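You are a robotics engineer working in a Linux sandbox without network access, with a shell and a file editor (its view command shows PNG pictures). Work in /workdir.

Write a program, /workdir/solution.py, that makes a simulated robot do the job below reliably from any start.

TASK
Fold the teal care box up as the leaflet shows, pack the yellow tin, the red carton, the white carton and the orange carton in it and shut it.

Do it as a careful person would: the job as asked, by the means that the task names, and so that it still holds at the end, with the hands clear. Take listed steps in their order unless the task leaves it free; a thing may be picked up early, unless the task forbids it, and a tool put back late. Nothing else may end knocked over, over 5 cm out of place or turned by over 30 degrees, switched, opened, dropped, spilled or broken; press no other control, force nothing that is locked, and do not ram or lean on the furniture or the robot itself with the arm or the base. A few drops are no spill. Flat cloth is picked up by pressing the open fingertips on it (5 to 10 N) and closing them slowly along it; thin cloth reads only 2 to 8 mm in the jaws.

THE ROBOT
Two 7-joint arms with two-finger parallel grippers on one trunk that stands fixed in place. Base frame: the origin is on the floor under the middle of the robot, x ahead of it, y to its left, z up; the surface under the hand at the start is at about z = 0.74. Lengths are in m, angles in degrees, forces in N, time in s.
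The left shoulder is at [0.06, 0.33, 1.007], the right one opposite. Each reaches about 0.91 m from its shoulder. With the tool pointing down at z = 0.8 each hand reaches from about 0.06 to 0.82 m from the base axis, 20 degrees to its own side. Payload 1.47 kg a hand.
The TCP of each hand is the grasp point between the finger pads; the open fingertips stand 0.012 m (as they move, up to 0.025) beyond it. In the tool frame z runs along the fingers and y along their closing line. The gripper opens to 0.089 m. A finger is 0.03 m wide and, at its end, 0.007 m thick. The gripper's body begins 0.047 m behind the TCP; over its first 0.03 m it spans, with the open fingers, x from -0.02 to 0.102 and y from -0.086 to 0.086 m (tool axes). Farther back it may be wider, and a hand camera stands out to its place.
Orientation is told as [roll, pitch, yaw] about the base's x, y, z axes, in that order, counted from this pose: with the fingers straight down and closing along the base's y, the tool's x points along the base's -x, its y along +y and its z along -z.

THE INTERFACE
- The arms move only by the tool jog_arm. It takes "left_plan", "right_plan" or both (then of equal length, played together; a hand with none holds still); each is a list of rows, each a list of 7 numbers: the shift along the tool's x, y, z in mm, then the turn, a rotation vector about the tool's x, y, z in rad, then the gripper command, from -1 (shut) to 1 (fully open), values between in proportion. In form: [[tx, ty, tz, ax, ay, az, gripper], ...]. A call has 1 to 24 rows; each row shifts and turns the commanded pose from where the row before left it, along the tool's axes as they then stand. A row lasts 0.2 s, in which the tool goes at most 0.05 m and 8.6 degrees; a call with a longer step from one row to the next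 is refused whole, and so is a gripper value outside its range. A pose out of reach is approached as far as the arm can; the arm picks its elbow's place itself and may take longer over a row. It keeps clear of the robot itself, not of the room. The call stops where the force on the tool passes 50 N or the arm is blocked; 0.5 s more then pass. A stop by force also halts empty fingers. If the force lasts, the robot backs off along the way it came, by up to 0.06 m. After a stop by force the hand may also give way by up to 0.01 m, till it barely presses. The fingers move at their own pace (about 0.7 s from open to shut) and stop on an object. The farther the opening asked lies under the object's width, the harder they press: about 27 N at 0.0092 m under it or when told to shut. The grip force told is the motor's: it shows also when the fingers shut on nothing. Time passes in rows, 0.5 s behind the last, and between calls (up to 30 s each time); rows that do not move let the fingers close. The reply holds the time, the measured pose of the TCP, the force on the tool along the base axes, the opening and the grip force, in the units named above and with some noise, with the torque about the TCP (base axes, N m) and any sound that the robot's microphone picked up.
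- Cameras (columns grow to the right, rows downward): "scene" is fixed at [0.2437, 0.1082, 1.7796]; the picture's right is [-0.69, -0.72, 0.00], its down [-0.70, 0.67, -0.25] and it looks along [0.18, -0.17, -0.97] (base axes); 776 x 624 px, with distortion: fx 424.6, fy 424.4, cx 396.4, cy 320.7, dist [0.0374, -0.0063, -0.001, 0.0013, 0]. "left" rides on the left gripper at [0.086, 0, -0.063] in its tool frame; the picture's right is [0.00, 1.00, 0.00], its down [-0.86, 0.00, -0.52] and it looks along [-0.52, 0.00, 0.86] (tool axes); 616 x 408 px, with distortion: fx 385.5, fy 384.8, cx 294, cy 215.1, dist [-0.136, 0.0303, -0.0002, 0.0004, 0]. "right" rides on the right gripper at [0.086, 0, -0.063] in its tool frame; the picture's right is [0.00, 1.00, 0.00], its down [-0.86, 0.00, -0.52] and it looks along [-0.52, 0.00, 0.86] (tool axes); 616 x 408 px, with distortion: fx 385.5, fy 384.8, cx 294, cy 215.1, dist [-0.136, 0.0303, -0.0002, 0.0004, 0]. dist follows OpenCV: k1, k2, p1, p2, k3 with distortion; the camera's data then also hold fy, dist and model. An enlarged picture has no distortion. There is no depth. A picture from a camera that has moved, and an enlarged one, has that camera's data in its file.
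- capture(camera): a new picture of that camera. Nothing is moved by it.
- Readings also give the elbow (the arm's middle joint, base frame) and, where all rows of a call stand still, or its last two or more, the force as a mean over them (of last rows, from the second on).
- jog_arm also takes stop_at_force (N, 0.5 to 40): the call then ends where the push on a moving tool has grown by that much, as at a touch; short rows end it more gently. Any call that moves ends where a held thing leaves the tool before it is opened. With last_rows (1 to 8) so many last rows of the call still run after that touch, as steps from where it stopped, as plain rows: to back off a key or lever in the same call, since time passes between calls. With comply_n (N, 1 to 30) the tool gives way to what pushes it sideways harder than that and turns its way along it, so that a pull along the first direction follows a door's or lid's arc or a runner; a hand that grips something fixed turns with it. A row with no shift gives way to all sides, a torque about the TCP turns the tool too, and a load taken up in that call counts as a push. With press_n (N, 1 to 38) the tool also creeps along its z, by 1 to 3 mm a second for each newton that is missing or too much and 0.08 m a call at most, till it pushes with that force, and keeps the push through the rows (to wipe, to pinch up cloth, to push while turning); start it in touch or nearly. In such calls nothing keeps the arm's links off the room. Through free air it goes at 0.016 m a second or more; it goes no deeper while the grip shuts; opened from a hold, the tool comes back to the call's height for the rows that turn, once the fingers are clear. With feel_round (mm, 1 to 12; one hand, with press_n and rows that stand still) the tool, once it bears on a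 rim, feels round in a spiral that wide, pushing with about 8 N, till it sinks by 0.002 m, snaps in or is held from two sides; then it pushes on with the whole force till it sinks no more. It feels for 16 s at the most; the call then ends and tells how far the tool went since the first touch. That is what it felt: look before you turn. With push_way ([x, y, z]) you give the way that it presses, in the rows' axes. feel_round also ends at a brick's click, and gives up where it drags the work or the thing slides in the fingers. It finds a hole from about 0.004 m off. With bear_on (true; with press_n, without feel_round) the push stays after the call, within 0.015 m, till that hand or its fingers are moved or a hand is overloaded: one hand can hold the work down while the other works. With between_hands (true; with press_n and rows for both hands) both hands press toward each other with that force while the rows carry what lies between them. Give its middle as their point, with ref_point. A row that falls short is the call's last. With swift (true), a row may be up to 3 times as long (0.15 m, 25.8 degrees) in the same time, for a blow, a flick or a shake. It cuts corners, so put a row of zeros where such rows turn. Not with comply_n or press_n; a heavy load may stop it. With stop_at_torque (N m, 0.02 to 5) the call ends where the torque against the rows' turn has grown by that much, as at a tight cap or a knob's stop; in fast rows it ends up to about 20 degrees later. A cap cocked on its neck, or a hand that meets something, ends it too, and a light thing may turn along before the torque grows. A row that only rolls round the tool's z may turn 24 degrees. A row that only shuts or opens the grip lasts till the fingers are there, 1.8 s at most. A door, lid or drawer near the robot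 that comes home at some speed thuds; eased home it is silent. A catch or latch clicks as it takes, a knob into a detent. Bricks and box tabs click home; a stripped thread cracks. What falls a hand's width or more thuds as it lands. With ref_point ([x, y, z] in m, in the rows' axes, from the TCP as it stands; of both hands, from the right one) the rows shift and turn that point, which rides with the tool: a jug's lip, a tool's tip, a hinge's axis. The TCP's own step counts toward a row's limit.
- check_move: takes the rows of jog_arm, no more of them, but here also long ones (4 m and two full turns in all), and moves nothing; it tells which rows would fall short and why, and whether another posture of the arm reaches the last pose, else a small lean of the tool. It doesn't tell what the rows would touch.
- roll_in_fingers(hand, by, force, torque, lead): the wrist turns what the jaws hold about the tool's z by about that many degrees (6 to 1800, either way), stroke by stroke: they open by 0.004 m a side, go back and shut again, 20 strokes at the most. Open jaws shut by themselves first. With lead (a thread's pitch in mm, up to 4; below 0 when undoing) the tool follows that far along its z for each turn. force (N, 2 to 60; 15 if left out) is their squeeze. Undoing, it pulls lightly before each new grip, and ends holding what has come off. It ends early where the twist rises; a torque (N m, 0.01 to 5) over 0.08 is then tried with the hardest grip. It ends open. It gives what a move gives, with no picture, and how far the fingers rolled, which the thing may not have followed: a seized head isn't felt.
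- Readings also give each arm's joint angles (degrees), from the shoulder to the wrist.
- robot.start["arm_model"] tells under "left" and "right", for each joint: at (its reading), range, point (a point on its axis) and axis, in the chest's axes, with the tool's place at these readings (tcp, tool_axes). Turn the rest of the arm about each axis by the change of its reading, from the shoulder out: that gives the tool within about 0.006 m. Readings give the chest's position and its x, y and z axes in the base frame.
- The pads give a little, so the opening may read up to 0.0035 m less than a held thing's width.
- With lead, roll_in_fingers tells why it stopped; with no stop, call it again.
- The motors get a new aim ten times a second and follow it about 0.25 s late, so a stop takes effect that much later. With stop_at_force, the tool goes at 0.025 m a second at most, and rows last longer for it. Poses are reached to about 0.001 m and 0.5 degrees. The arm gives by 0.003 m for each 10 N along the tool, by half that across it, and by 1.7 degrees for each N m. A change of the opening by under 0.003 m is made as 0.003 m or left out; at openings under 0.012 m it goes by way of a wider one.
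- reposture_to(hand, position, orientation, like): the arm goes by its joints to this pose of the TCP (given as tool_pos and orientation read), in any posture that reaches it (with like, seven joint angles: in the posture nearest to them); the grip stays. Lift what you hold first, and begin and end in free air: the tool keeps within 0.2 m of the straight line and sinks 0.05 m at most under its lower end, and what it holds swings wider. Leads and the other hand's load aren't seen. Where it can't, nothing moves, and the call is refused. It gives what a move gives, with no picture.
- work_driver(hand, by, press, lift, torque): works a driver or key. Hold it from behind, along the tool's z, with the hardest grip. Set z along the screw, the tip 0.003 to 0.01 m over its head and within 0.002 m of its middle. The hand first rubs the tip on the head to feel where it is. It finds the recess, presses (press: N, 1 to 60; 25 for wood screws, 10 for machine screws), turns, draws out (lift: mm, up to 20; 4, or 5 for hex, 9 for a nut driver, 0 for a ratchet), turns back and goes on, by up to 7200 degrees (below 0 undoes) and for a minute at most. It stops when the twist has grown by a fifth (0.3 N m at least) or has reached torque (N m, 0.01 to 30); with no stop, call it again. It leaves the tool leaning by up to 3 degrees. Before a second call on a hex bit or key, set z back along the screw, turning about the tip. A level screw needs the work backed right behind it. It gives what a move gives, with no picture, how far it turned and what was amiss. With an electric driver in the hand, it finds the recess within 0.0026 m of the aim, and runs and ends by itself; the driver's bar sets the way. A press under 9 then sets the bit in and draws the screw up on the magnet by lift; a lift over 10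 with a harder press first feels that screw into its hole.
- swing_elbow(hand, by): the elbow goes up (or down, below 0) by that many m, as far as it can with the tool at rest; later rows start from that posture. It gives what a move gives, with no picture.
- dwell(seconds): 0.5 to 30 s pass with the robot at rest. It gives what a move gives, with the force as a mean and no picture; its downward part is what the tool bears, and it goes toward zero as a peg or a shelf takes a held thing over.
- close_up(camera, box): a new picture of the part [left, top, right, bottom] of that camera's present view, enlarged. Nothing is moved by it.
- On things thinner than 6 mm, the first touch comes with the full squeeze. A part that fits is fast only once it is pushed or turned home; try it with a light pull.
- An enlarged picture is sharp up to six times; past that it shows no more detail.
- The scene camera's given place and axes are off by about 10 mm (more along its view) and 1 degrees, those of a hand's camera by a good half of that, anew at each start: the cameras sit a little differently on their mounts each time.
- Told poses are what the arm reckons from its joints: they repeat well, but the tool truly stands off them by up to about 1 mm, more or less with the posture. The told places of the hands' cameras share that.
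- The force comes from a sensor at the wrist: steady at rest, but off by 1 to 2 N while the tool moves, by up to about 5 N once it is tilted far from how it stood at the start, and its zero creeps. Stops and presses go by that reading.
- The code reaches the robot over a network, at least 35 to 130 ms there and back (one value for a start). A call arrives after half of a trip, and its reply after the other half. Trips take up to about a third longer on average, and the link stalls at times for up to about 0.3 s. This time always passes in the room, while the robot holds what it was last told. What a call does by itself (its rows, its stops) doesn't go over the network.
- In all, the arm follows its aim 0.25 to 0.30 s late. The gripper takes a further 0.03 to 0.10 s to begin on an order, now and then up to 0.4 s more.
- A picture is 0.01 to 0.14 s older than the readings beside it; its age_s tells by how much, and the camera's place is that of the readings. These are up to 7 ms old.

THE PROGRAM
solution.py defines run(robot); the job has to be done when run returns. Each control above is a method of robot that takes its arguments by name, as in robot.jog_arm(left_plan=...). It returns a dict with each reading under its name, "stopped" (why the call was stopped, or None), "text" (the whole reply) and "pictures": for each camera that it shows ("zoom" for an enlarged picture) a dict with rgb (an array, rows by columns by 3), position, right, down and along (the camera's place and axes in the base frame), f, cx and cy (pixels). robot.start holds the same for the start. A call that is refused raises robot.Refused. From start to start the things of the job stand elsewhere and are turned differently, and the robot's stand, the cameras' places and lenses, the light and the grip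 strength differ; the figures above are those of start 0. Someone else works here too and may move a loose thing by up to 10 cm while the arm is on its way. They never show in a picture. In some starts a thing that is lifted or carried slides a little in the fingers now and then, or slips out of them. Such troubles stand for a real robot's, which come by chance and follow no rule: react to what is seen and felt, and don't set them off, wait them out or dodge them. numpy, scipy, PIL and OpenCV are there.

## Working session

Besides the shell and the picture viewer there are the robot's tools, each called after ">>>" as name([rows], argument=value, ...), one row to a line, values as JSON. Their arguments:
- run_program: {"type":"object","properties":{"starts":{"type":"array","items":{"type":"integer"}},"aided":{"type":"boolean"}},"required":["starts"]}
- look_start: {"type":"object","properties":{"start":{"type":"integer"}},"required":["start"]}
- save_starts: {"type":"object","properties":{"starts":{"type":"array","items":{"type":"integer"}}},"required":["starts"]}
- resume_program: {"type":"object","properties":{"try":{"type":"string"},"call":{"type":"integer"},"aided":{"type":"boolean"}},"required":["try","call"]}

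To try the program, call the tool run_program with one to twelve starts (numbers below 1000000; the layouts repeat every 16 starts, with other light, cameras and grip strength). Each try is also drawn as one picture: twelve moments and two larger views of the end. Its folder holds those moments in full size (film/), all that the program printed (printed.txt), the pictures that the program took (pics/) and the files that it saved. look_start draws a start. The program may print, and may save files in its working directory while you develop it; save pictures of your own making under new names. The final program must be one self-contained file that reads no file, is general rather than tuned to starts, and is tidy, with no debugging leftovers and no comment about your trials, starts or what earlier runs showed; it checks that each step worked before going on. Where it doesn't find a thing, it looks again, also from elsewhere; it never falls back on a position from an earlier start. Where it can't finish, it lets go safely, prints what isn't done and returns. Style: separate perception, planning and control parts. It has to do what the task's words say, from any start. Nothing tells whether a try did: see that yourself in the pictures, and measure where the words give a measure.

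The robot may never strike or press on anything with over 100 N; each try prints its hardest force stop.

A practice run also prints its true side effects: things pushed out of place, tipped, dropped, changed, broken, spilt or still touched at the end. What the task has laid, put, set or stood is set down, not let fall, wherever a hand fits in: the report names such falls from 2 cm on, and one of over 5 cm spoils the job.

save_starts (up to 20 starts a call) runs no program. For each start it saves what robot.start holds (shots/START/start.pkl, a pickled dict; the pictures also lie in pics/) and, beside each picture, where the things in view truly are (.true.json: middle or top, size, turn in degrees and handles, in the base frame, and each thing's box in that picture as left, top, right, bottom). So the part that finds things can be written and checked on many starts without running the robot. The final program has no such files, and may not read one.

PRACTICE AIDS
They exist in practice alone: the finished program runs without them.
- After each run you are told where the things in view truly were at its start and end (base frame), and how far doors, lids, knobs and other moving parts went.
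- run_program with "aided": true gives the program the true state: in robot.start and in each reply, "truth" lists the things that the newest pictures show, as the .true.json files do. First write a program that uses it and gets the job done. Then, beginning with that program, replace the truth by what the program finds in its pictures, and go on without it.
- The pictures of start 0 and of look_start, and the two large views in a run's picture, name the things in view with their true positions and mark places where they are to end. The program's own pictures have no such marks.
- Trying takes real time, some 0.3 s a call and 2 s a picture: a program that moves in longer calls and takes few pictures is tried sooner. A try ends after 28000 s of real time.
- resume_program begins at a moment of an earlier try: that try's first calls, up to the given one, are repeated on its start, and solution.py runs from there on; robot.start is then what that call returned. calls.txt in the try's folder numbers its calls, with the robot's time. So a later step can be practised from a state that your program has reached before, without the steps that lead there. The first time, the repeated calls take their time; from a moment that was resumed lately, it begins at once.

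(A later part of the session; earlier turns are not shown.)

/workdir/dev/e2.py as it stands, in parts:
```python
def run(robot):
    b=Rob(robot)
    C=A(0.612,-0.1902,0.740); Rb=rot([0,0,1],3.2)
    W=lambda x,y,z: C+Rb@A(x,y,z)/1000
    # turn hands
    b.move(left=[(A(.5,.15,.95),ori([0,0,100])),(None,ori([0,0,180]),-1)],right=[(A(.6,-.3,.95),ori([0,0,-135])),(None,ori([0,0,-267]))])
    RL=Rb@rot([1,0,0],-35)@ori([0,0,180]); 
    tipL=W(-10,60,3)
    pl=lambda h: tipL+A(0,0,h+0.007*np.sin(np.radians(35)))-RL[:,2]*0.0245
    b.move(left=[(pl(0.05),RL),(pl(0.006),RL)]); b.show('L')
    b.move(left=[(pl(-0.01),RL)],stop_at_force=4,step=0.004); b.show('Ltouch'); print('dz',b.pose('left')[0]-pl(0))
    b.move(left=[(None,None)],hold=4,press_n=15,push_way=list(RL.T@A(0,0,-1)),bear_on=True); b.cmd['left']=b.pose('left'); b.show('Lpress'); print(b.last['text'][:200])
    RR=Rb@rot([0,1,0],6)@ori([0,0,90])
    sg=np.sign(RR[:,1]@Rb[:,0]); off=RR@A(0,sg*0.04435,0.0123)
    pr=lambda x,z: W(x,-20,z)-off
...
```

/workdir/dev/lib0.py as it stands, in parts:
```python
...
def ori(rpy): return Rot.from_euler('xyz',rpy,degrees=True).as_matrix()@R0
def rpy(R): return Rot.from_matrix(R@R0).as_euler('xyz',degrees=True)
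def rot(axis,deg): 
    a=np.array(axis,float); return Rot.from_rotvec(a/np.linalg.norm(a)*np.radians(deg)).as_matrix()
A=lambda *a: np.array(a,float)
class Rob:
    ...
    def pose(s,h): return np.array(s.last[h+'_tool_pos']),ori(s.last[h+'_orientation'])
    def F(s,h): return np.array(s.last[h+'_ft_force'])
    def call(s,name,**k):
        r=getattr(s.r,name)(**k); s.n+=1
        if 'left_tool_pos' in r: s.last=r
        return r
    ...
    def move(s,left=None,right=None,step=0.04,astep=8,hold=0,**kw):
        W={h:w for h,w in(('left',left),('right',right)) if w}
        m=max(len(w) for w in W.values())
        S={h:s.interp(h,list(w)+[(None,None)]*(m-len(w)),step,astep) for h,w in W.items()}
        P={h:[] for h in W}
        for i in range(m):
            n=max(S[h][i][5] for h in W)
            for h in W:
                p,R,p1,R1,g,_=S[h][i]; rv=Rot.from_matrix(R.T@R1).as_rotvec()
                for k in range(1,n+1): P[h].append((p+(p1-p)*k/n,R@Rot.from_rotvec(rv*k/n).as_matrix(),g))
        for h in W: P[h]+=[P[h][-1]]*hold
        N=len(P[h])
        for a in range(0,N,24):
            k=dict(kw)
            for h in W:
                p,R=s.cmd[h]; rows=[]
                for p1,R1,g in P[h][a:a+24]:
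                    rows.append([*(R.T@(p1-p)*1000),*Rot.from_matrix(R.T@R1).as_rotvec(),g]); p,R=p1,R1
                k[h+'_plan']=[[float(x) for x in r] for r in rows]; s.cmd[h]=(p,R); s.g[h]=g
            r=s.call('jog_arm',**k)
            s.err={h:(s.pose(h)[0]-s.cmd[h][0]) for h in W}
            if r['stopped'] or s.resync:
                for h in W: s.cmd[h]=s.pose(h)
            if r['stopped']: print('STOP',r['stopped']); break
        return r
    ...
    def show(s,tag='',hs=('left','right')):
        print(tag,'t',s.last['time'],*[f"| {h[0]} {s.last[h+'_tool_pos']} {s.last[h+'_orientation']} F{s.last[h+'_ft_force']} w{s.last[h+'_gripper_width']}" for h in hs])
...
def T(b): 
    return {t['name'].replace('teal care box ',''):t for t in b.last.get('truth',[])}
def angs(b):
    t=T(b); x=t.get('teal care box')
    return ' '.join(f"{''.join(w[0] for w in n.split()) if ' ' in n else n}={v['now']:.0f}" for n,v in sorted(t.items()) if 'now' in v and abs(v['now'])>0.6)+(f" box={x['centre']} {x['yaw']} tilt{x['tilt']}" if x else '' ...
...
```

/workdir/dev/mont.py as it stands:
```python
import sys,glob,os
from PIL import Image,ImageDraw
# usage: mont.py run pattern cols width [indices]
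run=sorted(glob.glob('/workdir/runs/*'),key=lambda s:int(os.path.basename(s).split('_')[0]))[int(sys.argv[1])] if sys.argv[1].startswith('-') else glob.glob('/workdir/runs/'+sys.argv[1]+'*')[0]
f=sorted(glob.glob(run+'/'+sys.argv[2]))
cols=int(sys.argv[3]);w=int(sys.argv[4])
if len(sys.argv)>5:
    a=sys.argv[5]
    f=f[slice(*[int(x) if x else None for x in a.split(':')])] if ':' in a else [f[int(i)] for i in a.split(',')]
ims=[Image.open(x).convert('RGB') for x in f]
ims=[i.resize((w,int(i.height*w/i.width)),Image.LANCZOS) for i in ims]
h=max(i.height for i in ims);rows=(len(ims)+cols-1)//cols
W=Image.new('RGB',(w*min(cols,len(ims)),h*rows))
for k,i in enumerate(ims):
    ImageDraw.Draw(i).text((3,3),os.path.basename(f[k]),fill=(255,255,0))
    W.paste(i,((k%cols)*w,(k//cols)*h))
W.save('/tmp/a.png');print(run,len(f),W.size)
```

>>> run_program(starts=[3], aided=true)

```text
start 3: the program ran to its end; ended at 65 s after 32 calls; force stops 0; side effects: none; picture: runs/004_start3/film.png
truly, at the start (base frame, m): teal care box middle [0.612, -0.19, 0.741], turned 3.0 degrees; yellow tin middle [0.72, 0.224, 0.75], turned 55.0 degrees; teal care box inside top [0.612, -0.188, 0.743], turned 3.0 degrees; red carton middle [0.524, 0.265, 0.75], turned 102.0 degrees; white carton middle [0.505, -0.397, 0.749], turned 117.0 degrees; orange carton middle [0.712, -0.453, 0.75], turned 111.0 degrees; teal care box left front ear middle [0.49, -0.304, 0.741], turned to -0.0 degrees (shut 90.0, open 0.0); teal care box inner wall middle [0.62, -0.354, 0.741], turned to -0.0 degrees (shut 90.0, open 0.0); teal care box wall top middle [0.619, -0.326, 0.741], turned to -0.0 degrees (shut 90.0, open 0.0); teal care box front wall middle [0.617, -0.297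, 0.741], turned to -0.0 degrees (shut 90.0, open 0.0); teal care box left lid wing middle [0.485, 0.017, 0.741], turned to 0.0 degrees (shut 90.0, open 0.0); teal care box lid flap middle [0.597, 0.116, 0.741], turned to 0.0 degrees (shut 90.0, open 0.0); teal care box left side middle [0.485, -0.196, 0.741], turned to 0.0 degrees (shut 90.0, open 0.0); teal care box lid middle [0.602, 0.019, 0.741], turned to 0.0 degrees (shut 90.0, open 0.0); teal care box left back ear middle [0.48, -0.09, 0.741], turned to 0.0 degrees (shut 90.0, open 0.0); teal care box right front ear middle [0.744, -0.291, 0.741], turned to -0.0 degrees (shut 90.0, open 0.0)
truly, at the end (base frame, m): teal care box middle [0.612, -0.19, 0.741], turned 3.0 degrees; yellow tin middle [0.72, 0.224, 0.75], turned 55.0 degrees; teal care box inside top [0.612, -0.188, 0.743], turned 3.0 degrees; red carton middle [0.524, 0.265, 0.75], turned 102.0 degrees; white carton middle [0.505, -0.397, 0.749], turned 117.0 degrees; orange carton middle [0.712, -0.453, 0.75], turned 111.0 degrees; teal care box inner wall middle [0.62, -0.354, 0.741], turned to -0.0 degrees (shut 90.0, open 0.0); teal care box left front ear middle [0.49, -0.304, 0.741], turned to -0.0 degrees (shut 90.0, open 0.0); teal care box wall top middle [0.619, -0.326, 0.741], turned to -0.0 degrees (shut 90.0, open 0.0); teal care box front wall middle [0.617, -0.297, 0.741], turned to -0.0 degrees (shut 90.0, open 0.0); teal care box left lid wing middle [0.485, 0.017, 0.741], turned to 0.0 degrees (shut 90.0, open 0.0); teal care box lid flap middle [0.597, 0.116, 0.741], turned to 0.0 degrees (shut 90.0, open 0.0); teal care box left side middle [0.485, -0.196, 0.741], turned to 0.0 degrees (shut 90.0, open 0.0); teal care box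 right front ear middle [0.744, -0.291, 0.741], turned to -0.0 degrees (shut 90.0, open 0.0); teal care box left back ear middle [0.48, -0.09, 0.741], turned to 0.0 degrees (shut 90.0, open 0.0)
truly, parts that move: teal care box left front ear turns from 90 (shut) to 0 (open) degrees: -0 at the start, -0 to -0 on the way, -0 at the end; teal care box inner wall turns from 90 (shut) to 0 (open) degrees: -0 at the start, -0 to -0 on the way, -0 at the end; teal care box wall top turns from 90 (shut) to 0 (open) degrees: -0 at the start, -0 to -0 on the way, -0 at the end; teal care box front wall turns from 90 (shut) to 0 (open) degrees: -0 at the start, -0 to -0 on the way, -0 at the end; teal care box left lid wing turns from 90 (shut) to 0 (open) degrees: 0 at the start, 0 to 0 on the way, 0 at the end; teal care box lid flap turns from 90 (shut) to 0 (open) degrees: 0 at the start, 0 to 0 on the way, 0 at the end; teal care box left side turns from 90 (shut) to 0 (open) degrees: 0 at the start, 0 to 0 on the way, 0 at the end; teal care box lid turns from 90 (shut) to 0 (open) degrees: 0 at the start, 0 to 0 on the way, 0 at the end
0.9659] [0.0, 0.0, -51.0] F[0.2, -0.1, 0.1] w0.0887
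Ltouch t 7.8 | l [0.2078, 0.2521, 0.7927] [35.1, 0.1, 49.0] F[0.1, 0.4, 0.3] w0.0 | r [0.5419, -0.3735, 0.9659] [0.0, 0.0, -51.0] F[0.1, -0.1, 0.1] w0.0887
dz [-0.39008186  0.36892106  0.02561574]
Lpress t 9.5 | l [0.2077, 0.2521, 0.7735] [35.1, 0.1, 48.9] F[-0.1, 0.1, 0.3] w0.0 | r [0.5418, -0.3735, 0.9659] [0.0, 0.0, -51.0] F[0.2, 0.1, 0.2] w0.0887
time: 9.5
left_tool_pos: [0.2077, 0.2521, 0.7735]
left_orientation: [35.1, 0.1, 48.9]
left_ft_force: [-0.1, 0.1, 0.3]
left_mean force: [0.14, -0.02, 0.12]
left_still pressing with: 15
left_ft_torque: 
R t 11.8 | l [0.2078, 0.2523, 0.759] [35.0, 0.1, 48.9] F[0.0, 0.0, 0.3] w0.0 | r [0.4921, -0.5278, 0.7782] [5.8, 0.1, -50.9] F[0.0, 0.2, 0.6] w0.0887
Rtouch t 13.2 | l [0.2079, 0.2523, 0.759] [35.0, 0.1, 48.9] F[-0.1, 0.3, 0.5] w0.0 | r [0.4931, -0.5278, 0.766] [5.7, 0.0, -50.9] F[0.0, -0.1, 0.0] w0.0887
[-172.3180898  -355.59712435    9.35598559]
0 [-172.3 -355.5   25. ] [-0.1 -0.1  0.1] {'right': array([-0.23701237, -0.32407227,  0.01537556])}
0.5 [-172.2 -355.4   26. ] [0.1 0.  0.1] {'right': array([-0.23691237, -0.32397227,  0.01587556])}
1.0 [-172.3 -355.5   26. ] [0.1 0.1 0.1] {'right': array([-0.23701237, -0.32407227,  0.01537556])}
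1.5 [-172.4 -355.4   26.9] [0.  0.1 0.3] {'right': array([-0.23711237, -0.32397227,  0.01577556])}
edge [-162.8 -348.4   25.9] [ 0.  -0.1  0.2] [-0.1  0.3  0.4]  box=[0.612, -0.19, 0.741] 3.0 tilt0
0 [  30.4 -161.7   35.7] [0.1 0.2 0.3] [-0.1  0.3  0.4]  box=[0.612, -0.19, 0.741] 3.0 tilt0
3 [  30.5 -161.5   38.1] [0.1 0.  0. ] [0.  0.4 0.2]  box=[0.612, -0.19, 0.741] 3.0 tilt0
6 [  30.2 -161.8   40.9] [-0.2  0.1  0.2] [0.1 0.4 0.3]  box=[0.612, -0.19, 0.741] 3.0 tilt0
10 [  30.2 -161.5   44.2] [0.1 0.1 0.1] [0.2 0.4 0.4]  box=[0.612, -0.19, 0.741] 3.0 tilt0
15 [  30.1 -160.9   47.4] [0.2 0.  0.1] [-0.1  0.3  0.4]  box=[0.612, -0.19, 0.741] 3.0 tilt0
20 [  30.4 -160.9   49.7] [-0.2 -0.1  0.1] [-0.1  0.4  0.3]  box=[0.612, -0.19, 0.741] 3.0 tilt0
 box=[0.612, -0.19, 0.741] 3.0 tilt0
30 [  31.8 -159.5   55.6] [0.  0.  0.1] [-0.1  0.4  0.5]  box=[0.612, -0.19, 0.741] 3.0 tilt0
40 [  32.4 -156.9   58.6] [ 0.  -0.1  0.1] [0.  0.4 0.2]  box=[0.612, -0.19, 0.741] 3.0 tilt0
50 [  34.6 -152.7   61.8] [ 0.  -0.3  0.2] [0.  0.3 0.4]  box=[0.612, -0.19, 0.741] 3.0 tilt0
60 [  38.  -146.2   65.8] [-0.1  0.   0.3] [-0.1  0.4  0.5]  box=[0.612, -0.19, 0.741] 3.0 tilt0
 box=[0.612, -0.19, 0.741] 3.0 tilt0
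 box=[0.612, -0.19, 0.741] 3.0 tilt0
```

```bash
cd /workdir; cat $(ls -d runs/* | tail -1)/printed.txt | cut -c1-260
```

```text
L t 6.4 | l [0.2075, 0.2525, 0.8088] [35.1, 0.1, 48.9] F[0.0, 0.2, 0.5] w0.0 | r [0.5418, -0.3735, 0.9659] [0.0, 0.0, -51.0] F[0.2, -0.1, 0.1] w0.0887
Ltouch t 7.8 | l [0.2078, 0.2521, 0.7927] [35.1, 0.1, 49.0] F[0.1, 0.4, 0.3] w0.0 | r [0.5419, -0.3735, 0.9659] [0.0, 0.0, -51.0] F[0.1, -0.1, 0.1] w0.0887
dz [-0.39008186  0.36892106  0.02561574]
Lpress t 9.5 | l [0.2077, 0.2521, 0.7735] [35.1, 0.1, 48.9] F[-0.1, 0.1, 0.3] w0.0 | r [0.5418, -0.3735, 0.9659] [0.0, 0.0, -51.0] F[0.2, 0.1, 0.2] w0.0887
time: 9.5
left_tool_pos: [0.2077, 0.2521, 0.7735]
left_orientation: [35.1, 0.1, 48.9]
left_ft_force: [-0.1, 0.1, 0.3]
left_mean force: [0.14, -0.02, 0.12]
left_still pressing with: 15
left_ft_torque: 
R t 11.8 | l [0.2078, 0.2523, 0.759] [35.0, 0.1, 48.9] F[0.0, 0.0, 0.3] w0.0 | r [0.4921, -0.5278, 0.7782] [5.8, 0.1, -50.9] F[0.0, 0.2, 0.6] w0.0887
Rtouch t 13.2 | l [0.2079, 0.2523, 0.759] [35.0, 0.1, 48.9] F[-0.1, 0.3, 0.5] w0.0 | r [0.4931, -0.5278, 0.766] [5.7, 0.0, -50.9] F[0.0, -0.1, 0.0] w0.0887
[-172.3180898  -355.59712435    9.35598559]
0 [-172.3 -355.5   25. ] [-0.1 -0.1  0.1] {'right': array([-0.23701237, -0.32407227,  0.01537556])}
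0.5 [-172.2 -355.4   26. ] [0.1 0.  0.1] {'right': array([-0.23691237, -0.32397227,  0.01587556])}
1.0 [-172.3 -355.5   26. ] [0.1 0.1 0.1] {'right': array([-0.23701237, -0.32407227,  0.01537556])}
1.5 [-172.4 -355.4   26.9] [0.  0.1 0.3] {'right': array([-0.23711237, -0.32397227,  0.01577556])}
edge [-162.8 -348.4   25.9] [ 0.  -0.1  0.2] [-0.1  0.3  0.4]  box=[0.612, -0.19, 0.741] 3.0 tilt0
0 [  30.4 -161.7   35.7] [0.1 0.2 0.3] [-0.1  0.3  0.4]  box=[0.612, -0.19, 0.741] 3.0 tilt0
3 [  30.5 -161.5   38.1] [0.1 0.  0. ] [0.  0.4 0.2]  box=[0.612, -0.19, 0.741] 3.0 tilt0
6 [  30.2 -161.8   40.9] [-0.2  0.1  0.2] [0.1 0.4 0.3]  box=[0.612, -0.19, 0.741] 3.0 tilt0
10 [  30.2 -161.5   44.2] [0.1 0.1 0.1] [0.2 0.4 0.4]  box=[0.612, -0.19, 0.741] 3.0 tilt0
15 [  30.1 -160.9   47.4] [0.2 0.  0.1] [-0.1  0.3  0.4]  box=[0.612, -0.19, 0.741] 3.0 tilt0
20 [  30.4 -160.9   49.7] [-0.2 -0.1  0.1] [-0.1  0.4  0.3]  box=[0.612, -0.19, 0.741] 3.0 tilt0
 box=[0.612, -0.19, 0.741] 3.0 tilt0
30 [  31.8 -159.5   55.6] [0.  0.  0.1] [-0.1  0.4  0.5]  box=[0.612, -0.19, 0.741] 3.0 tilt0
40 [  32.4 -156.9   58.6] [ 0.  -0.1  0.1] [0.  0.4 0.2]  box=[0.612, -0.19, 0.741] 3.0 tilt0
50 [  34.6 -152.7   61.8] [ 0.  -0.3  0.2] [0.  0.3 0.4]  box=[0.612, -0.19, 0.741] 3.0 tilt0
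60 [  38.  -146.2   65.8] [-0.1  0.   0.3] [-0.1  0.4  0.5]  box=[0.612, -0.19, 0.741] 3.0 tilt0
 box=[0.612, -0.19, 0.741] 3.0 tilt0
 box=[0.612, -0.19, 0.741] 3.0 tilt0
```

```bash
cd /workdir; head -12 runs/004*/calls.txt; python3 - <<'E'
import re
s=open('dev/lib0.py').read()
s=s.replace("""            if r['stopped'] or s.resync:""","""            if not r['stopped'] and not kw and max(np.linalg.norm(e) for e in s.err.values())>0.008: print('SHORT',s.err,[l for l in r['text'].split('\\n') if not l.startswith(('left_','right_','chest'))])
            if r['stopped'] or s.resync:""")
open('dev/lib0.py','w').write(s)
E
cat > dev/e3.py <<'E'
def run(robot):
    b=Rob(robot); b.resync=True
    def rows(n,a): return [[0,0,0,0,0,a,1]]*n
    for h,a in(('left',-0.13),('right',0.13)):
        for i in range(3):
            r=b.call('jog_arm',**{h+'_plan':rows(12,a)}); b.show('',[h]); print(r[h+'_joint angles'],r['stopped'],[l for l in r['text'].split('\n') if not l.startswith(('left_','right_','chest'))])
    r=robot.check_move(left_plan=[[0,0,0,0,0,-2,1],[300,0,0,0,0,0,1],[500,0,0,0,0,0,1]]); print(r)
E
cat dev/lib0.py dev/e3.py > solution.py
```

```text
1 2.3 s jog_arm
2 3.7 s jog_arm
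3 6.4 s jog_arm
4 7.8 s jog_arm
5 9.5 s jog_arm
6 11.8 s jog_arm
7 13.2 s jog_arm
8 14.4 s jog_arm
9 15.7 s jog_arm
10 16.9 s jog_arm
11 18.1 s jog_arm
12 19.0 s jog_arm
```

>>> run_program(starts=[3])

```text
start 3: the program ran to its end; ended at 14 s after 7 calls; force stops 0; side effects: none; picture: runs/005_start3/film.png
truly, at the start (base frame, m): teal care box middle [0.612, -0.19, 0.741], turned 3.0 degrees; yellow tin middle [0.72, 0.224, 0.75], turned 55.0 degrees; teal care box inside top [0.612, -0.188, 0.743], turned 3.0 degrees; red carton middle [0.524, 0.265, 0.75], turned 102.0 degrees; white carton middle [0.505, -0.397, 0.749], turned 117.0 degrees; orange carton middle [0.712, -0.453, 0.75], turned 111.0 degrees; teal care box left front ear middle [0.49, -0.304, 0.741], turned to -0.0 degrees (shut 90.0, open 0.0); teal care box inner wall middle [0.62, -0.354, 0.741], turned to -0.0 degrees (shut 90.0, open 0.0); teal care box wall top middle [0.619, -0.326, 0.741], turned to -0.0 degrees (shut 90.0, open 0.0); teal care box front wall middle [0.617, -0.297, 0.741], turned to -0.0 degrees (shut 90.0, open 0.0); teal care box left lid wing middle [0.485, 0.017, 0.741], turned to 0.0 degrees (shut 90.0, open 0.0); teal care box lid flap middle [0.597, 0.116, 0.741], turned to 0.0 degrees (shut 90.0, open 0.0); teal care box left side middle [0.485, -0.196, 0.741], turned to 0.0 degrees (shut 90.0, open 0.0); teal care box lid middle [0.602, 0.019, 0.741], turned to 0.0 degrees (shut 90.0, open 0.0); teal care box left back ear middle [0.48, -0.09, 0.741], turned to 0.0 degrees (shut 90.0, open 0.0); teal care box right front ear middle [0.744, -0.291, 0.741], turned to -0.0 degrees (shut 90.0, open 0.0)
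truly, at the end (base frame, m): teal care box middle [0.612, -0.19, 0.741], turned 3.0 degrees; yellow tin middle [0.72, 0.224, 0.75], turned 55.0 degrees; teal care box inside top [0.612, -0.188, 0.743], turned 3.0 degrees; red carton middle [0.524, 0.265, 0.75], turned 102.0 degrees; white carton middle [0.505, -0.397, 0.749], turned 117.0 degrees; orange carton middle [0.712, -0.453, 0.75], turned 111.0 degrees; teal care box left front ear middle [0.49, -0.304, 0.741], turned to -0.0 degrees (shut 90.0, open 0.0); teal care box inner wall middle [0.62, -0.354, 0.741], turned to -0.0 degrees (shut 90.0, open 0.0); teal care box wall top middle [0.619, -0.326, 0.741], turned to -0.0 degrees (shut 90.0, open 0.0); teal care box front wall middle [0.617, -0.297, 0.741], turned to -0.0 degrees (shut 90.0, open 0.0); teal care box left lid wing middle [0.485, 0.017, 0.741], turned to 0.0 degrees (shut 90.0, open 0.0); teal care box lid flap middle [0.597, 0.116, 0.741], turned to 0.0 degrees (shut 90.0, open 0.0); teal care box left side middle [0.485, -0.196, 0.741], turned to 0.0 degrees (shut 90.0, open 0.0); teal care box lid middle [0.602, 0.019, 0.741], turned to 0.0 degrees (shut 90.0, open 0.0); teal care box left back ear middle [0.48, -0.09, 0.741], turned to 0.0 degrees (shut 90.0, open 0.0); teal care box right front ear middle [0.744, -0.291, 0.741], turned to -0.0 degrees (shut 90.0, open 0.0)
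truly, parts that move: teal care box left front ear turns from 90 (shut) to 0 (open) degrees: -0 at the start, -0 to -0 on the way, -0 at the end; teal care box inner wall turns from 90 (shut) to 0 (open) degrees: -0 at the start, -0 to -0 on the way, -0 at the end; teal care box wall top turns from 90 (shut) to 0 (open) degrees: -0 at the start, -0 to -0 on the way, -0 at the end; teal care box front wall turns from 90 (shut) to 0 (open) degrees: -0 at the start, -0 to -0 on the way, -0 at the end; teal care box left lid wing turns from 90 (shut) to 0 (open) degrees: 0 at the start, 0 to 0 on the way, 0 at the end; teal care box lid flap turns from 90 (shut) to 0 (open) degrees: 0 at the start, 0 to 0 on the way, 0 at the end; teal care box left side turns from 90 (shut) to 0 (open) degrees: 0 at the start, 0 to 0 on the way, 0 at the end; teal care box lid turns from 90 (shut) to 0 (open) degrees: 0 at the start, 0 to 0 on the way, 0 at the end
 t 3.1 | l [0.4449, 0.1272, 1.01] [0.1, 0.0, 89.5] F[0.0, -0.2, -0.2] w0.0887
[33.7, -8.0, -5.6, 118.5, -0.8, 69.6, -62.1] None ['time: 3.1', "left joints allow a turn about the tool's z of: [110.0, -240.0]"]
 t 6.2 | l [0.445, 0.1272, 1.01] [0.1, -0.1, 178.9] F[-0.2, 0.4, 0.2] w0.0887
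[27.2, -8.0, 0.5, 118.5, 0.2, 69.5, 26.5] None ['time: 6.2', "left joints allow a turn about the tool's z of: [200.0, -150.0]"]
 t 9.2 | l [0.4448, 0.1273, 1.01] [0.1, -0.2, -91.6] F[-0.1, 0.1, -0.2] w0.0887
[20.7, -8.2, 6.6, 118.8, 1.1, 69.2, 115.2] None ['time: 9.2', "left joints allow a turn about the tool's z of: [290.0, -60.0]"]
 t 11.7 | r [0.5075, -0.4177, 0.9753] [-0.3, -0.2, -60.6] F[0.2, 0.0, 0.5] w0.0887
[-137.0, -101.5, 47.8, 110.9, 85.9, 133.1, 175.5] None ['time: 11.7', 'right hand out of reach, approached as far as the arm can: row 9 (row 9: joint 7 at its end (1 is at the shoulder); short by 0.0 m and 7.0 degrees)', "right joints allow a turn about the tool's z of: [0.0, -350.0]"]
 t 12.5 | r [0.5074, -0.4177, 0.9752] [-0.2, 0.0, -60.6] F[-0.2, 0.1, 0.1] w0.0887
[-137.0, -101.3, 48.0, 110.8, 85.8, 133.1, 175.5] None ['time: 12.5', 'right hand out of reach, approached as far as the arm can: row 1 (row 1: joint 7 at its end (1 is at the shoulder); short by 0.0 m and 7.0 degrees)', "right joints allow a turn about the tool's z of: [0.0, -350.0]"]
 t 13.4 | r [0.5074, -0.4178, 0.9753] [-0.2, 0.0, -60.7] F[-0.2, 0.0, 0.3] w0.0887
[-137.0, -101.3, 48.0, 110.8, 85.8, 133.1, 175.5] None ['time: 13.4', 'right hand out of reach, approached as far as the arm can: row 1 (row 1: joint 7 at its end (1 is at the shoulder); short by 0.0 m and 7.0 degrees)', "right joints allow a turn about the tool's z of: [0.0, -350.0]"]
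{'stopped': None, 'text': "left hand would fall short: row 2, 3 (row 2: the arm would meet the robot's body; short by 0.149 m and 0.0 degrees; another posture of the arm reaches the last pose)", 'left hand would fall short': "row 2, 3 (row 2: the arm would meet the robot's body; short by 0.149 m and 0.0 degrees; another posture of the arm reaches the last pose)", 'pictures': {}}
```

```bash
cd /workdir; cat > dev/kin.py <<'E'
class Kin:
    """Forward and inverse kinematics of one arm from robot.start['arm_model']."""
    def __init__(s,start,h):
        m=start['arm_model'][h]
        Cp=np.array(start['chest position']);Ca=np.array(start['chest axes']).T
        s.q0=np.radians(m['at']);s.lim=np.radians(m['range'])
        s.pt=np.array(m['point'])@Ca.T+Cp;s.ax=np.array(m['axis'])@Ca.T;s.ax/=np.linalg.norm(s.ax,axis=1)[:,None]
        s.tcp=Ca@np.array(m['tcp'])+Cp;u,_,v=np.linalg.svd(Ca@np.array(m['tool_axes']).T);s.R=u@v
        s.K=[np.array([[0,-a[2],a[1]],[a[2],0,-a[0]],[-a[1],a[0],0]]) for a in s.ax];s.K2=[k@k for k in s.K]
    def chain(s,q):
        R=np.eye(3);t=np.zeros(3);P=[];X=[];Fr=[]
        for i in range(7):
            d=q[i]-s.q0[i];Ri=np.eye(3)+np.sin(d)*s.K[i]+(1-np.cos(d))*s.K2[i]
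            P.append(R@s.pt[i]+t);X.append(R@s.ax[i])
            t=t+R@(s.pt[i]-Ri@s.pt[i]);R=R@Ri;Fr.append((R,t))
        return R@s.tcp+t,R@s.R,np.array(P),np.array(X),Fr
    def ik(s,p,R,q,it=60,pref=None,gain=0.1):
        q=np.array(q,float)
        for k in range(it):
            p0,R0_,P,X,_=s.chain(q)
            e=np.r_[p-p0,0.3*Rot.from_matrix(R@R0_.T).as_rotvec()]
            n=np.linalg.norm(e)
            if n<2e-4 and (pref is None or k>it//2): break
            if n>0.1: e*=0.1/n
            J=np.r_[np.cross(X,p0-P).T,0.3*X.T]
            Ji=J.T@np.linalg.inv(J@J.T+1e-4*np.eye(6));dq=Ji@e
            if pref is not None and k<it//2: dq+=(np.eye(7)-Ji@J)@(gain*(pref-q))
            q=np.clip(q+dq,s.lim[:,0],s.lim[:,1])
        return q,n
E
cat dev/lib0.py dev/kin.py > /tmp/k.py; cat >> /tmp/k.py <<'E'
np.set_printoptions(precision=2,suppress=True,linewidth=200)
for i in range(16):
    s=pickle.load(open(f'shots/{i}/start.pkl','rb'))
    print(i,np.round(s['left_joint angles']),np.array(s['left_tool_pos']),np.round(s['right_joint angles']),np.array(s['right_tool_pos']),np.array(s['chest position']),np.array(s['arm_model']['left']['point'][0]))
s=pickle.load(open(f'shots/3/start.pkl','rb'))
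k=Kin(s,'right');p,R,*_=k.chain(np.radians([-137.0, -101.5, 47.8, 110.9, 85.9, 133.1, 175.5]));print(p*1000,rpy(R))
p,R,P,X,_=k.chain(np.zeros(7));print(p*1000,R,P*1000,X)
k=Kin(s,'left');p,R,P,X,_=k.chain(np.zeros(7));print(p*1000,R,P*1000,X)
E
python3 /tmp/k.py
```

```text
0 [  72.  -27.  -50.  121.  -21.   78. -150.] [0.45 0.26 1.04] [  82.  -30.  -48.  119.  -22.   83. -139.] [ 0.42 -0.19  1.06] [-0.    0.    1.01] [0.06 0.33 0.  ]
1 [  40.  -10.  -13.  124.   -2.   67. -152.] [0.44 0.15 0.99] [  80.  -33.  -46.  122.  -24.   83. -139.] [ 0.41 -0.21  1.05] [ 0.   -0.    1.01] [0.06 0.33 0.  ]
2 [ 104.  -33.  -75.  118.  -33.   74. -138.] [0.49 0.21 0.98] [  81.  -31.  -47.  119.  -22.   84. -139.] [ 0.42 -0.2   1.06] [-0.    0.    1.01] [0.06 0.33 0.  ]
3 [  40.   -8.  -12.  118.   -2.   70. -151.] [0.45 0.13 1.01] [-96. -18.  78. 118.  19.  67. 154.] [ 0.51 -0.42  0.98] [ 0.   -0.    1.01] [0.06 0.33 0.  ]
4 [  84.  -34.  -62.  124.  -31.   76. -145.] [0.46 0.27 1.  ] [ -24.   28.   48.   87.  -22.   74. -153.] [ 0.62 -0.2   0.98] [-0.    0.    1.01] [0.06 0.33 0.  ]
5 [  61.  -24.  -23.  120.   -9.   82. -138.] [0.37 0.13 1.08] [ -57.   38.   87.   98.  -39.   82. -144.] [ 0.58 -0.25  1.  ] [-0.   -0.    1.01] [0.06 0.33 0.  ]
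6 [  29.   -3.    3.  106.    0.   76. -148.] [0.45 0.08 1.05] [-103.  -29.   85.  103.   30.   81.  156.] [ 0.55 -0.34  1.03] [0.   0.   1.01] [0.06 0.33 0.  ]
7 [ -27.   22.   46.   93.  -16.   72. -159.] [0.61 0.23 0.98] [  80.  -32.  -48.  124.  -24.   79. -139.] [ 0.42 -0.2   1.03] [-0.    0.    1.01] [0.06 0.33 0.  ]
8 [  41.   -8.  -12.  111.   -2.   77. -150.] [0.45 0.12 1.05] [  75.  -42.  -42.  122.  -26.   91. -139.] [ 0.39 -0.25  1.08] [ 0.   -0.    1.01] [0.06 0.33 0.  ]
9 [  57.  -11.  -27.  111.   -5.   79. -149.] [0.44 0.14 1.07] [  73.  -46.  -41.  126.  -28.   92. -139.] [ 0.38 -0.27  1.07] [-0.    0.    1.01] [0.06 0.33 0.  ]
10 [  61.  -22.  -22.  118.   -8.   82. -138.] [0.37 0.12 1.08] [  80.  -33.  -47.  123.  -24.   82. -138.] [ 0.41 -0.21  1.05] [-0.   -0.    1.01] [0.06 0.33 0.  ]
11 [  39.  -15.  -14.  122.   -4.   72. -153.] [0.43 0.17 1.03] [  82.  -27.  -49.  121.  -20.   78. -140.] [ 0.43 -0.18  1.04] [-0.   -0.    1.01] [0.06 0.33 0.  ]
12 [  64.  -38.  -36.  124.  -21.   88. -145.] [0.39 0.26 1.08] [  36.   -7.   -7.  117.   -1.   70. -151.] [ 0.45 -0.12  1.01] [ 0.   -0.    1.01] [0.06 0.33 0.  ]
13 [-60. -16.  48. 114.  12.  77. 164.] [0.49 0.37 1.05] [  20.    6.   17.  107.   -2.   68. -142.] [ 0.46 -0.03  0.99] [-0.    0.    1.01] [0.06 0.33 0.  ]
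14 [  32.   -6.   -3.  119.   -0.   67. -151.] [0.45 0.12 1.  ] [  72.  -46.  -40.  125.  -28.   94. -139.] [ 0.37 -0.27  1.08] [ 0.   -0.    1.01] [0.06 0.33 0.  ]
15 [ 122.  -37.  -93.  104.  -38.   77. -142.] [0.56 0.23 0.98] [  83.  -22.  -50.  120.  -17.   74. -141.] [ 0.43 -0.16  1.02] [0.   0.   1.01] [0.06 0.33 0.  ]
[ 507.29 -417.95  975.47] [ -0.21  -0.2  -60.66]
[ -40.96 -330.17 1889.32] [[-1.  0.  0.]
 [-0. -1.  0.]
 [ 0.  0.  1.]] [[  60.1  -330.1  1007.1 ]
 [  60.1  -330.1  1007.1 ]
 [  60.07 -330.08 1300.12]
 [ 112.59 -330.15 1300.07]
 [  35.15 -330.19 1642.53]
 [  35.15 -330.19 1642.53]
 [ -40.93 -330.16 1739.52]] [[ 0.  0.  1.]
 [-0.  1.  0.]
 [ 0. -0.  1.]
 [-0.  1.  0.]
 [ 0. -0.  1.]
 [-0.  1.  0.]
 [ 0.  0.  1.]]
[ -40.93  329.91 1889.44] [[-1.  0.  0.]
 [-0. -1.  0.]
 [ 0.  0.  1.]] [[  60.1   329.9  1007.1 ]
 [  60.1   329.9  1007.1 ]
 [  60.13  329.9  1300.08]
 [ 112.59  329.91 1300.07]
 [  35.08  329.91 1642.63]
 [  35.08  329.91 1642.63]
 [ -40.94  329.9  1739.64]] [[ 0.  0. -1.]
 [ 0.  1.  0.]
 [-0.  0. -1.]
 [ 0.  1. -0.]
 [ 0.  0. -1.]
 [ 0.  1. -0.]
 [-0. -0. -1.]]
```

```bash
cd /workdir; cat >> dev/kin.py <<'E'
def repost(b,h,p,R,q7=None,pref=(20,10,0,90,0,70,0)):
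    if not hasattr(b,'kin'): b.kin={x:Kin(MODEL,x) for x in('left','right')}
    k=b.kin[h];best=None
    for j in([-120,0,120] if q7 is None else [q7]):
        pr=np.radians(pref);pr[6]=np.radians(j)
        q,e=k.ik(p,R,pr,pref=pr)
        c=e*1000+np.abs(q[6])+abs(q[4])+abs(q[2])
        if best is None or c<best[0]: best=(c,q)
    r=b.call('reposture_to',hand=h,position=[float(x) for x in p],orientation=[float(x) for x in rpy(R)],like=[float(x) for x in np.degrees(best[1])])
    b.cmd[h]=(np.array(p),R); print('repost',h,np.degrees(best[1]).round(),r[h+'_joint angles'],r['stopped'])
E
python3 - <<'E'
s=open('dev/e2.py').read()
s=s.replace("""    b.move(left=[(A(.5,.15,.95),ori([0,0,100])),(None,ori([0,0,180]),-1)],right=[(A(.6,-.3,.95),ori([0,0,-135])),(None,ori([0,0,-267]))])
""","""    global MODEL; MODEL=robot.start
    repost(b,'left',A(.5,.15,.95),ori([0,0,180])); repost(b,'right',A(.6,-.3,.95),ori([0,0,-267])); b.g['left']=-1
""").replace("3.2)","2.8)")
open('dev/e2.py','w').write(s)
E
cat dev/lib0.py dev/kin.py dev/e2.py > solution.py
```

```text
(no output)
```

>>> run_program(starts=[3], aided=true)

```text
start 3: the program ran to its end; ended at 41 s after 28 calls; force stops 0; side effects: care box is still touched; picture: runs/006_start3/film.png
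truly, at the start (base frame, m): teal care box middle [0.612, -0.19, 0.741], turned 3.0 degrees; yellow tin middle [0.72, 0.224, 0.75], turned 55.0 degrees; teal care box inside top [0.612, -0.188, 0.743], turned 3.0 degrees; red carton middle [0.524, 0.265, 0.75], turned 102.0 degrees; white carton middle [0.505, -0.397, 0.749], turned 117.0 degrees; orange carton middle [0.712, -0.453, 0.75], turned 111.0 degrees; teal care box left front ear middle [0.49, -0.304, 0.741], turned to -0.0 degrees (shut 90.0, open 0.0); teal care box inner wall middle [0.62, -0.354, 0.741], turned to -0.0 degrees (shut 90.0, open 0.0); teal care box wall top middle [0.619, -0.326, 0.741], turned to -0.0 degrees (shut 90.0, open 0.0); teal care box front wall middle [0.617, -0.297, 0.741], turned to -0.0 degrees (shut 90.0, open 0.0); teal care box left lid wing middle [0.485, 0.017, 0.741], turned to 0.0 degrees (shut 90.0, open 0.0); teal care box lid flap middle [0.597, 0.116, 0.741], turned to 0.0 degrees (shut 90.0, open 0.0); teal care box left side middle [0.485, -0.196, 0.741], turned to 0.0 degrees (shut 90.0, open 0.0); teal care box lid middle [0.602, 0.019, 0.741], turned to 0.0 degrees (shut 90.0, open 0.0); teal care box left back ear middle [0.48, -0.09, 0.741], turned to 0.0 degrees (shut 90.0, open 0.0); teal care box right front ear middle [0.744, -0.291, 0.741], turned to -0.0 degrees (shut 90.0, open 0.0)
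truly, at the end (base frame, m): teal care box middle [0.615, -0.192, 0.741], turned 3.0 degrees; yellow tin middle [0.72, 0.224, 0.75], turned 55.0 degrees; teal care box inside top [0.615, -0.191, 0.743], turned 3.0 degrees; red carton middle [0.524, 0.265, 0.75], turned 102.0 degrees; white carton middle [0.505, -0.397, 0.749], turned 117.0 degrees; orange carton middle [0.712, -0.453, 0.75], turned 111.0 degrees; teal care box back wall middle [0.61, -0.085, 0.741], turned to 0.1 degrees (shut 90.0, open 0.0); teal care box right side middle [0.742, -0.187, 0.742], turned to 1.2 degrees (shut 90.0, open 0.0); teal care box left back ear middle [0.483, -0.091, 0.742], turned to 0.1 degrees (shut 90.0, open 0.0); teal care box lid middle [0.605, 0.017, 0.742], turned to -0.1 degrees (shut 90.0, open 0.0); teal care box left side middle [0.488, -0.198, 0.742], turned to 0.1 degrees (shut 90.0, open 0.0); teal care box right back ear middle [0.737, -0.08, 0.742], turned to 0.0 degrees (shut 90.0, open 0.0); teal care box right front ear middle [0.746, -0.294, 0.742], turned to -0.0 degrees (shut 90.0, open 0.0); teal care box left lid wing middle [0.488, 0.015, 0.742], turned to -0.0 degrees (shut 90.0, open 0.0); teal care box front wall middle [0.619, -0.3, 0.742], turned to 0.0 degrees (shut 90.0, open 0.0); teal care box right lid wing middle [0.722, 0.025, 0.742], turned to 0.0 degrees (shut 90.0, open 0.0)
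truly, parts that move: teal care box left front ear turns from 90 (shut) to 0 (open) degrees: -0 at the start, -0 to -0 on the way, -0 at the end; teal care box inner wall turns from 90 (shut) to 0 (open) degrees: -0 at the start, -0 to -0 on the way, -0 at the end; teal care box wall top turns from 90 (shut) to 0 (open) degrees: -0 at the start, -0 to -0 on the way, 0 at the end; teal care box front wall turns from 90 (shut) to 0 (open) degrees: -0 at the start, -0 to -0 on the way, 0 at the end; teal care box left lid wing turns from 90 (shut) to 0 (open) degrees: 0 at the start, 0 to 0 on the way, -0 at the end; teal care box lid flap turns from 90 (shut) to 0 (open) degrees: 0 at the start, 0 to 0 on the way, 0 at the end; teal care box left side turns from 90 (shut) to 0 (open) degrees: 0 at the start, 0 to 0.1 on the way, 0.1 at the end; teal care box lid turns from 90 (shut) to 0 (open) degrees: 0 at the start, -0.1 to 0 on the way, -0.1 at the end
.5995, -0.1178, 0.764]
left_orientation: [35.5, 0.2, -177.3]
left_ft_force: [-4.1, 3.7, 14.7]
left_mean force: [-2.92, 3.0, 11.01]
left_still pressing with: 15
left_ft_torq
R t 15.2 | l [0.5997, -0.1178, 0.764] [35.5, 0.2, -177.4] F[-3.6, 2.5, 14.4] w0.0 | r [0.7293, -0.2054, 0.7619] [6.1, 0.2, 92.7] F[0.0, 0.0, 0.0] w0.0887
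STOP stopped in row 4 (right hand): the force on the tool changed by as much as was asked; the commanded pose now lies on the row's line, as far along as the tool got
Rtouch t 16.7 | l [0.5997, -0.1179, 0.764] [35.5, 0.3, -177.4] F[-3.4, 2.2, 14.3] w0.0 | r [0.7296, -0.2048, 0.7569] [5.8, 0.2, 92.7] F[-0.3, -0.2, 0.5] w0.0887
[159.62619493 -20.46050185   0.18122236]
0 [ 1.60e+02 -2.02e+01  1.00e-01] [-0.5 -0.5  1.7] {'right': array([ 8.42457849e-05, -4.80275279e-05,  5.03209826e-05])}
0.5 [159.7 -20.1   0.2] [-0.1 -0.1  0.2] {'right': array([-2.15754215e-04,  5.19724721e-05, -2.49679017e-04])}
1.0 [159.8 -20.1   0.3] [-0.1 -0.1  0. ] {'right': array([-1.15754215e-04,  5.19724721e-05, -6.49679017e-04])}
1.5 [159.6 -20.    0.9] [-0.2  0.1  0.1] {'right': array([-0.00031575,  0.00015197, -0.00054968])}
STOP stopped in row 6 (right hand): the force on the tool changed by as much as was asked; the commanded pose now lies on the row's line, as far along as the tool got
edge [153.9 -20.4   1.1] [ 0.5 -0.3  0.3] [-2.9  1.4 14.1] rs=1 box=[0.614, -0.192, 0.741] 3.0 tilt0
0 [153.9 -20.    0.2] [0.8 0.  0.8] [-2.8  1.6 14. ]  box=[0.614, -0.192, 0.741] 3.0 tilt0
3 [153.5 -19.7   3.2] [-0.1  0.   0. ] [-2.8  1.6 14.1] rs=1 box=[0.614, -0.192, 0.741] 3.0 tilt0
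6 [153.4 -19.8   5.7] [ 0.   0.  -0.1] [-3.   1.6 14.1] rs=1 box=[0.614, -0.192, 0.741] 3.0 tilt0
10 [152.7 -19.8   9. ] [0.  0.1 0. ] [-2.7  1.6 14.1] rs=1 box=[0.614, -0.192, 0.741] 3.0 tilt0
15 [151.5 -19.8  13.9] [ 0.1  0.  -0.2] [-2.7  1.5 14. ] rs=1 box=[0.614, -0.192, 0.741] 3.0 tilt0
20 [150.  -19.7  17.3] [0.  0.1 0.2] [-2.7  1.4 14.1] rs=1 box=[0.614, -0.192, 0.741] 3.0 tilt0
rs=1 box=[0.614, -0.192, 0.741] 3.0 tilt0
30 [146.3 -20.3  25.2] [ 0.   0.1 -0.1] [-2.7  1.5 14.2] rs=1 box=[0.614, -0.192, 0.741] 3.0 tilt0
40 [141.8 -20.4  32.5] [0.1 0.  0.2] [-4.6  3.4 16.4] rs=1 box=[0.614, -0.192, 0.741] 3.0 tilt0
50 [135.1 -20.1  38.5] [0.1 0.  0.1] [-3.8  2.9 15.9] rs=1 box=[0.614, -0.192, 0.741] 3.0 tilt0
60 [127.7 -20.   43.5] [-0.1 -0.1  0.1] [-3.8  2.6 15.6] rs=1 box=[0.615, -0.192, 0.741] 3.0 tilt0
rs=1 box=[0.615, -0.192, 0.741] 3.0 tilt0
rs=1 box=[0.615, -0.192, 0.741] 3.0 tilt0
```

```bash
cd /workdir; head -c 1700 $(ls -d runs/* | tail -1)/printed.txt | cut -c1-260;  python3 dev/mont.py -1 'pics/*zoom.png' 4 450
```

```text
repost left [ 22.   2.   1. 117.  -0.  60.  22.] [30.5, 2.2, -8.4, 117.2, 0.4, 60.7, 22.0] None
repost right [  8.  14.  -5. 102.   1.  64.  89.] [7.5, 14.4, -4.8, 101.7, 1.1, 64.0, 89.5] None
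L t 9.8 | l [0.5991, -0.1167, 0.7742] [34.9, -0.2, -177.2] F[0.9, 0.2, 0.2] w0.0 | r [0.5997, -0.2995, 0.9501] [0.1, 0.2, 92.8] F[0.1, -0.2, 0.1] w0.0887
STOP stopped in row 4 (left hand): the force on the tool changed by as much as was asked; the commanded pose now lies on the row's line, as far along as the tool got
Ltouch t 11.2 | l [0.5981, -0.1166, 0.7655] [34.8, -0.2, -177.2] F[0.5, 0.9, 1.2] w0.0 | r [0.5997, -0.2995, 0.95] [0.1, 0.2, 92.8] F[0.0, -0.1, 0.2] w0.0887
dz [-0.00029449  0.00012428 -0.00158426]
Lpress t 12.8 | l [0.5995, -0.1178, 0.764] [35.5, 0.2, -177.3] F[-4.1, 3.7, 14.7] w0.0 | r [0.5994, -0.2993, 0.9503] [0.1, 0.2, 92.8] F[0.0, 0.0, 0.2] w0.0887
time: 12.8
left_tool_pos: [0.5995, -0.1178, 0.764]
left_orientation: [35.5, 0.2, -177.3]
left_ft_force: [-4.1, 3.7, 14.7]
left_mean force: [-2.92, 3.0, 11.01]
left_still pressing with: 15
left_ft_torq
R t 15.2 | l [0.5997, -0.1178, 0.764] [35.5, 0.2, -177.4] F[-3.6, 2.5, 14.4] w0.0 | r [0.7293, -0.2054, 0.7619] [6.1, 0.2, 92.7] F[0.0, 0.0, 0.0] w0.0887
STOP stopped in row 4 (right hand): the force on the tool changed by as much as was asked; the commanded pose now lies on the row's line, as far along as the tool got
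Rtouch t 16.7 | l [0.5997, -0.1179, 0.764] [35.5, 0.3, -177.4] F[-3.4, 2.2, 14.3] w0.0 | r [0.7296, -0.2048, 0.7569] [5.8, 0.2, 92.7] F[-0.3, -0.2, 0.5] w0.0887
[159.62619493 -20.46050185   0.18122236]
0 [ 1.60e+02 -2.02e+01  1.00e-01] [-0.5 -0.5  1.7] {'right': array([ 8.42457849e-05, -4.80275279e-05,  5.
/workdir/runs/006_start3 4 (1800, 364)
```

View /tmp/a.png

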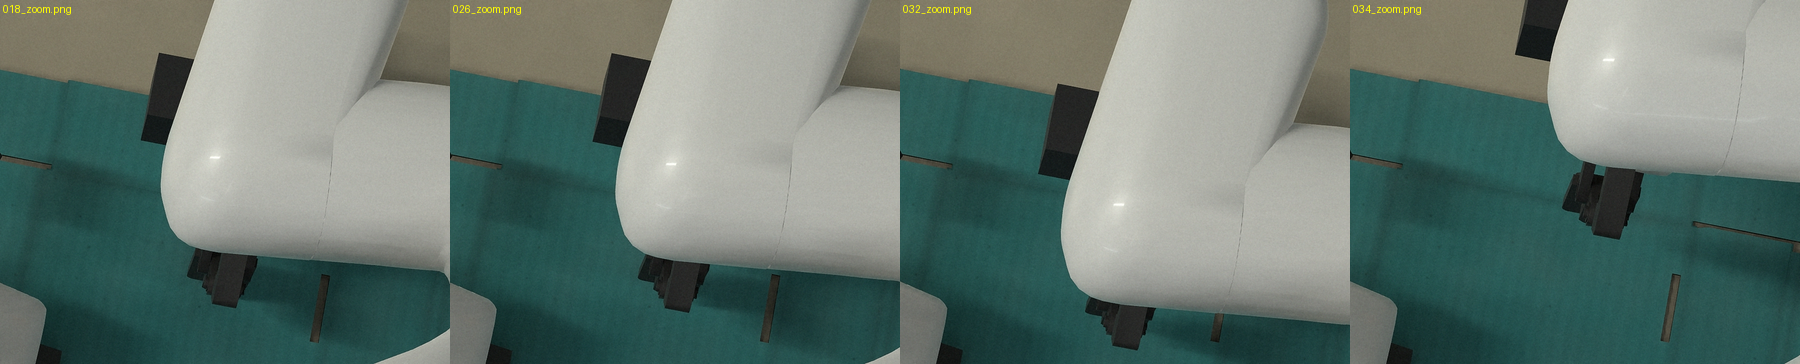

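```bash
cd /workdir; sed -i "s/print('STOP',r\['stopped'\])/print('STOP',r['stopped'][:70])/" dev/lib0.py; cat > dev/e4.py <<'E'
def run(robot):
    np.set_printoptions(precision=1,suppress=True)
    b=Rob(robot); b.g['left']=-1
    C=A(0.614,-0.192,0.740); Rb=rot([0,0,1],2.8)
    W=lambda x,y,z: C+Rb@A(x,y,z)/1000
    RR=Rb@rot([0,1,0],6)@ori([0,0,90])
    sg=np.sign(RR[:,1]@Rb[:,0]); off=RR@A(0,sg*0.04435,0.0123)
    pr=lambda x,z: W(x,-20,z)-off
    loc=lambda: Rb.T@(b.pose('right')[0]+b.pose('right')[1]@A(0,sg*0.04435,0.0123)-C)*1000
    rep=lambda tag: print(tag,loc(),b.F('right'),b.F('left'),angs(b).replace('box=','').replace('tilt','t'))
    rep('start')
    b.move(right=[(None,None)],hold=5,press_n=5,push_way=list(RR.T@Rb@A(-1,0,0))); rep('press')
    t0=0
    for th in(3,6,10,20,30,40,50,60):
        t=np.radians(th); tm=(t+t0)/2; b.cmd['right']=(b.pose('right')[0],RR)
        d=Rb@A(np.cos(t)-np.cos(t0),0,np.sin(t)-np.sin(t0))*0.051; t0=t
        b.move(right=[(b.cmd['right'][0]+d,RR)],step=0.002,hold=2,press_n=5,push_way=list(RR.T@Rb@A(-np.cos(tm),0,-np.sin(tm)*.5))); rep(th)
    b.cmd['right']=(b.pose('right')[0],RR)
    b.move(right=[(pr(165,60),RR),(pr(165,10),RR)]); rep('rel60')
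    b.call('dwell',seconds=5); rep('dwell')
    # push on the outer face with the pad
    for x in(150,140,130,120,112,106,103):
        b.move(right=[(pr(x,min(28,10+(150-x)*.6)),RR)],step=0.005,hold=2); rep(x)
    b.move(right=[(pr(135,28),RR)],step=0.01); rep('rel90')
    for x in(103,98,93,88):
        b.move(right=[(pr(x,28),RR)],step=0.005,hold=2); rep(x)
    b.move(right=[(pr(135,28),RR)],step=0.01); rep('rel')
    for x in(88,80,70):
        b.move(right=[(pr(x,28),RR)],step=0.005,hold=2); rep(x)
    b.move(right=[(pr(135,28),RR)],step=0.01); rep('rel')
    b.call('dwell',seconds=10); rep('dwell')
E
cat dev/lib0.py dev/kin.py dev/e4.py > solution.py; head -14 runs/006*/calls.txt
```

```text
1 4.3 s reposture_to
2 7.2 s reposture_to
3 9.8 s jog_arm
4 11.2 s jog_arm
5 12.8 s jog_arm
6 15.2 s jog_arm
7 16.7 s jog_arm
8 17.9 s jog_arm
9 19.2 s jog_arm
10 20.4 s jog_arm
11 21.6 s jog_arm
12 22.5 s jog_arm
13 24.2 s jog_arm
14 24.3 s close_up
```

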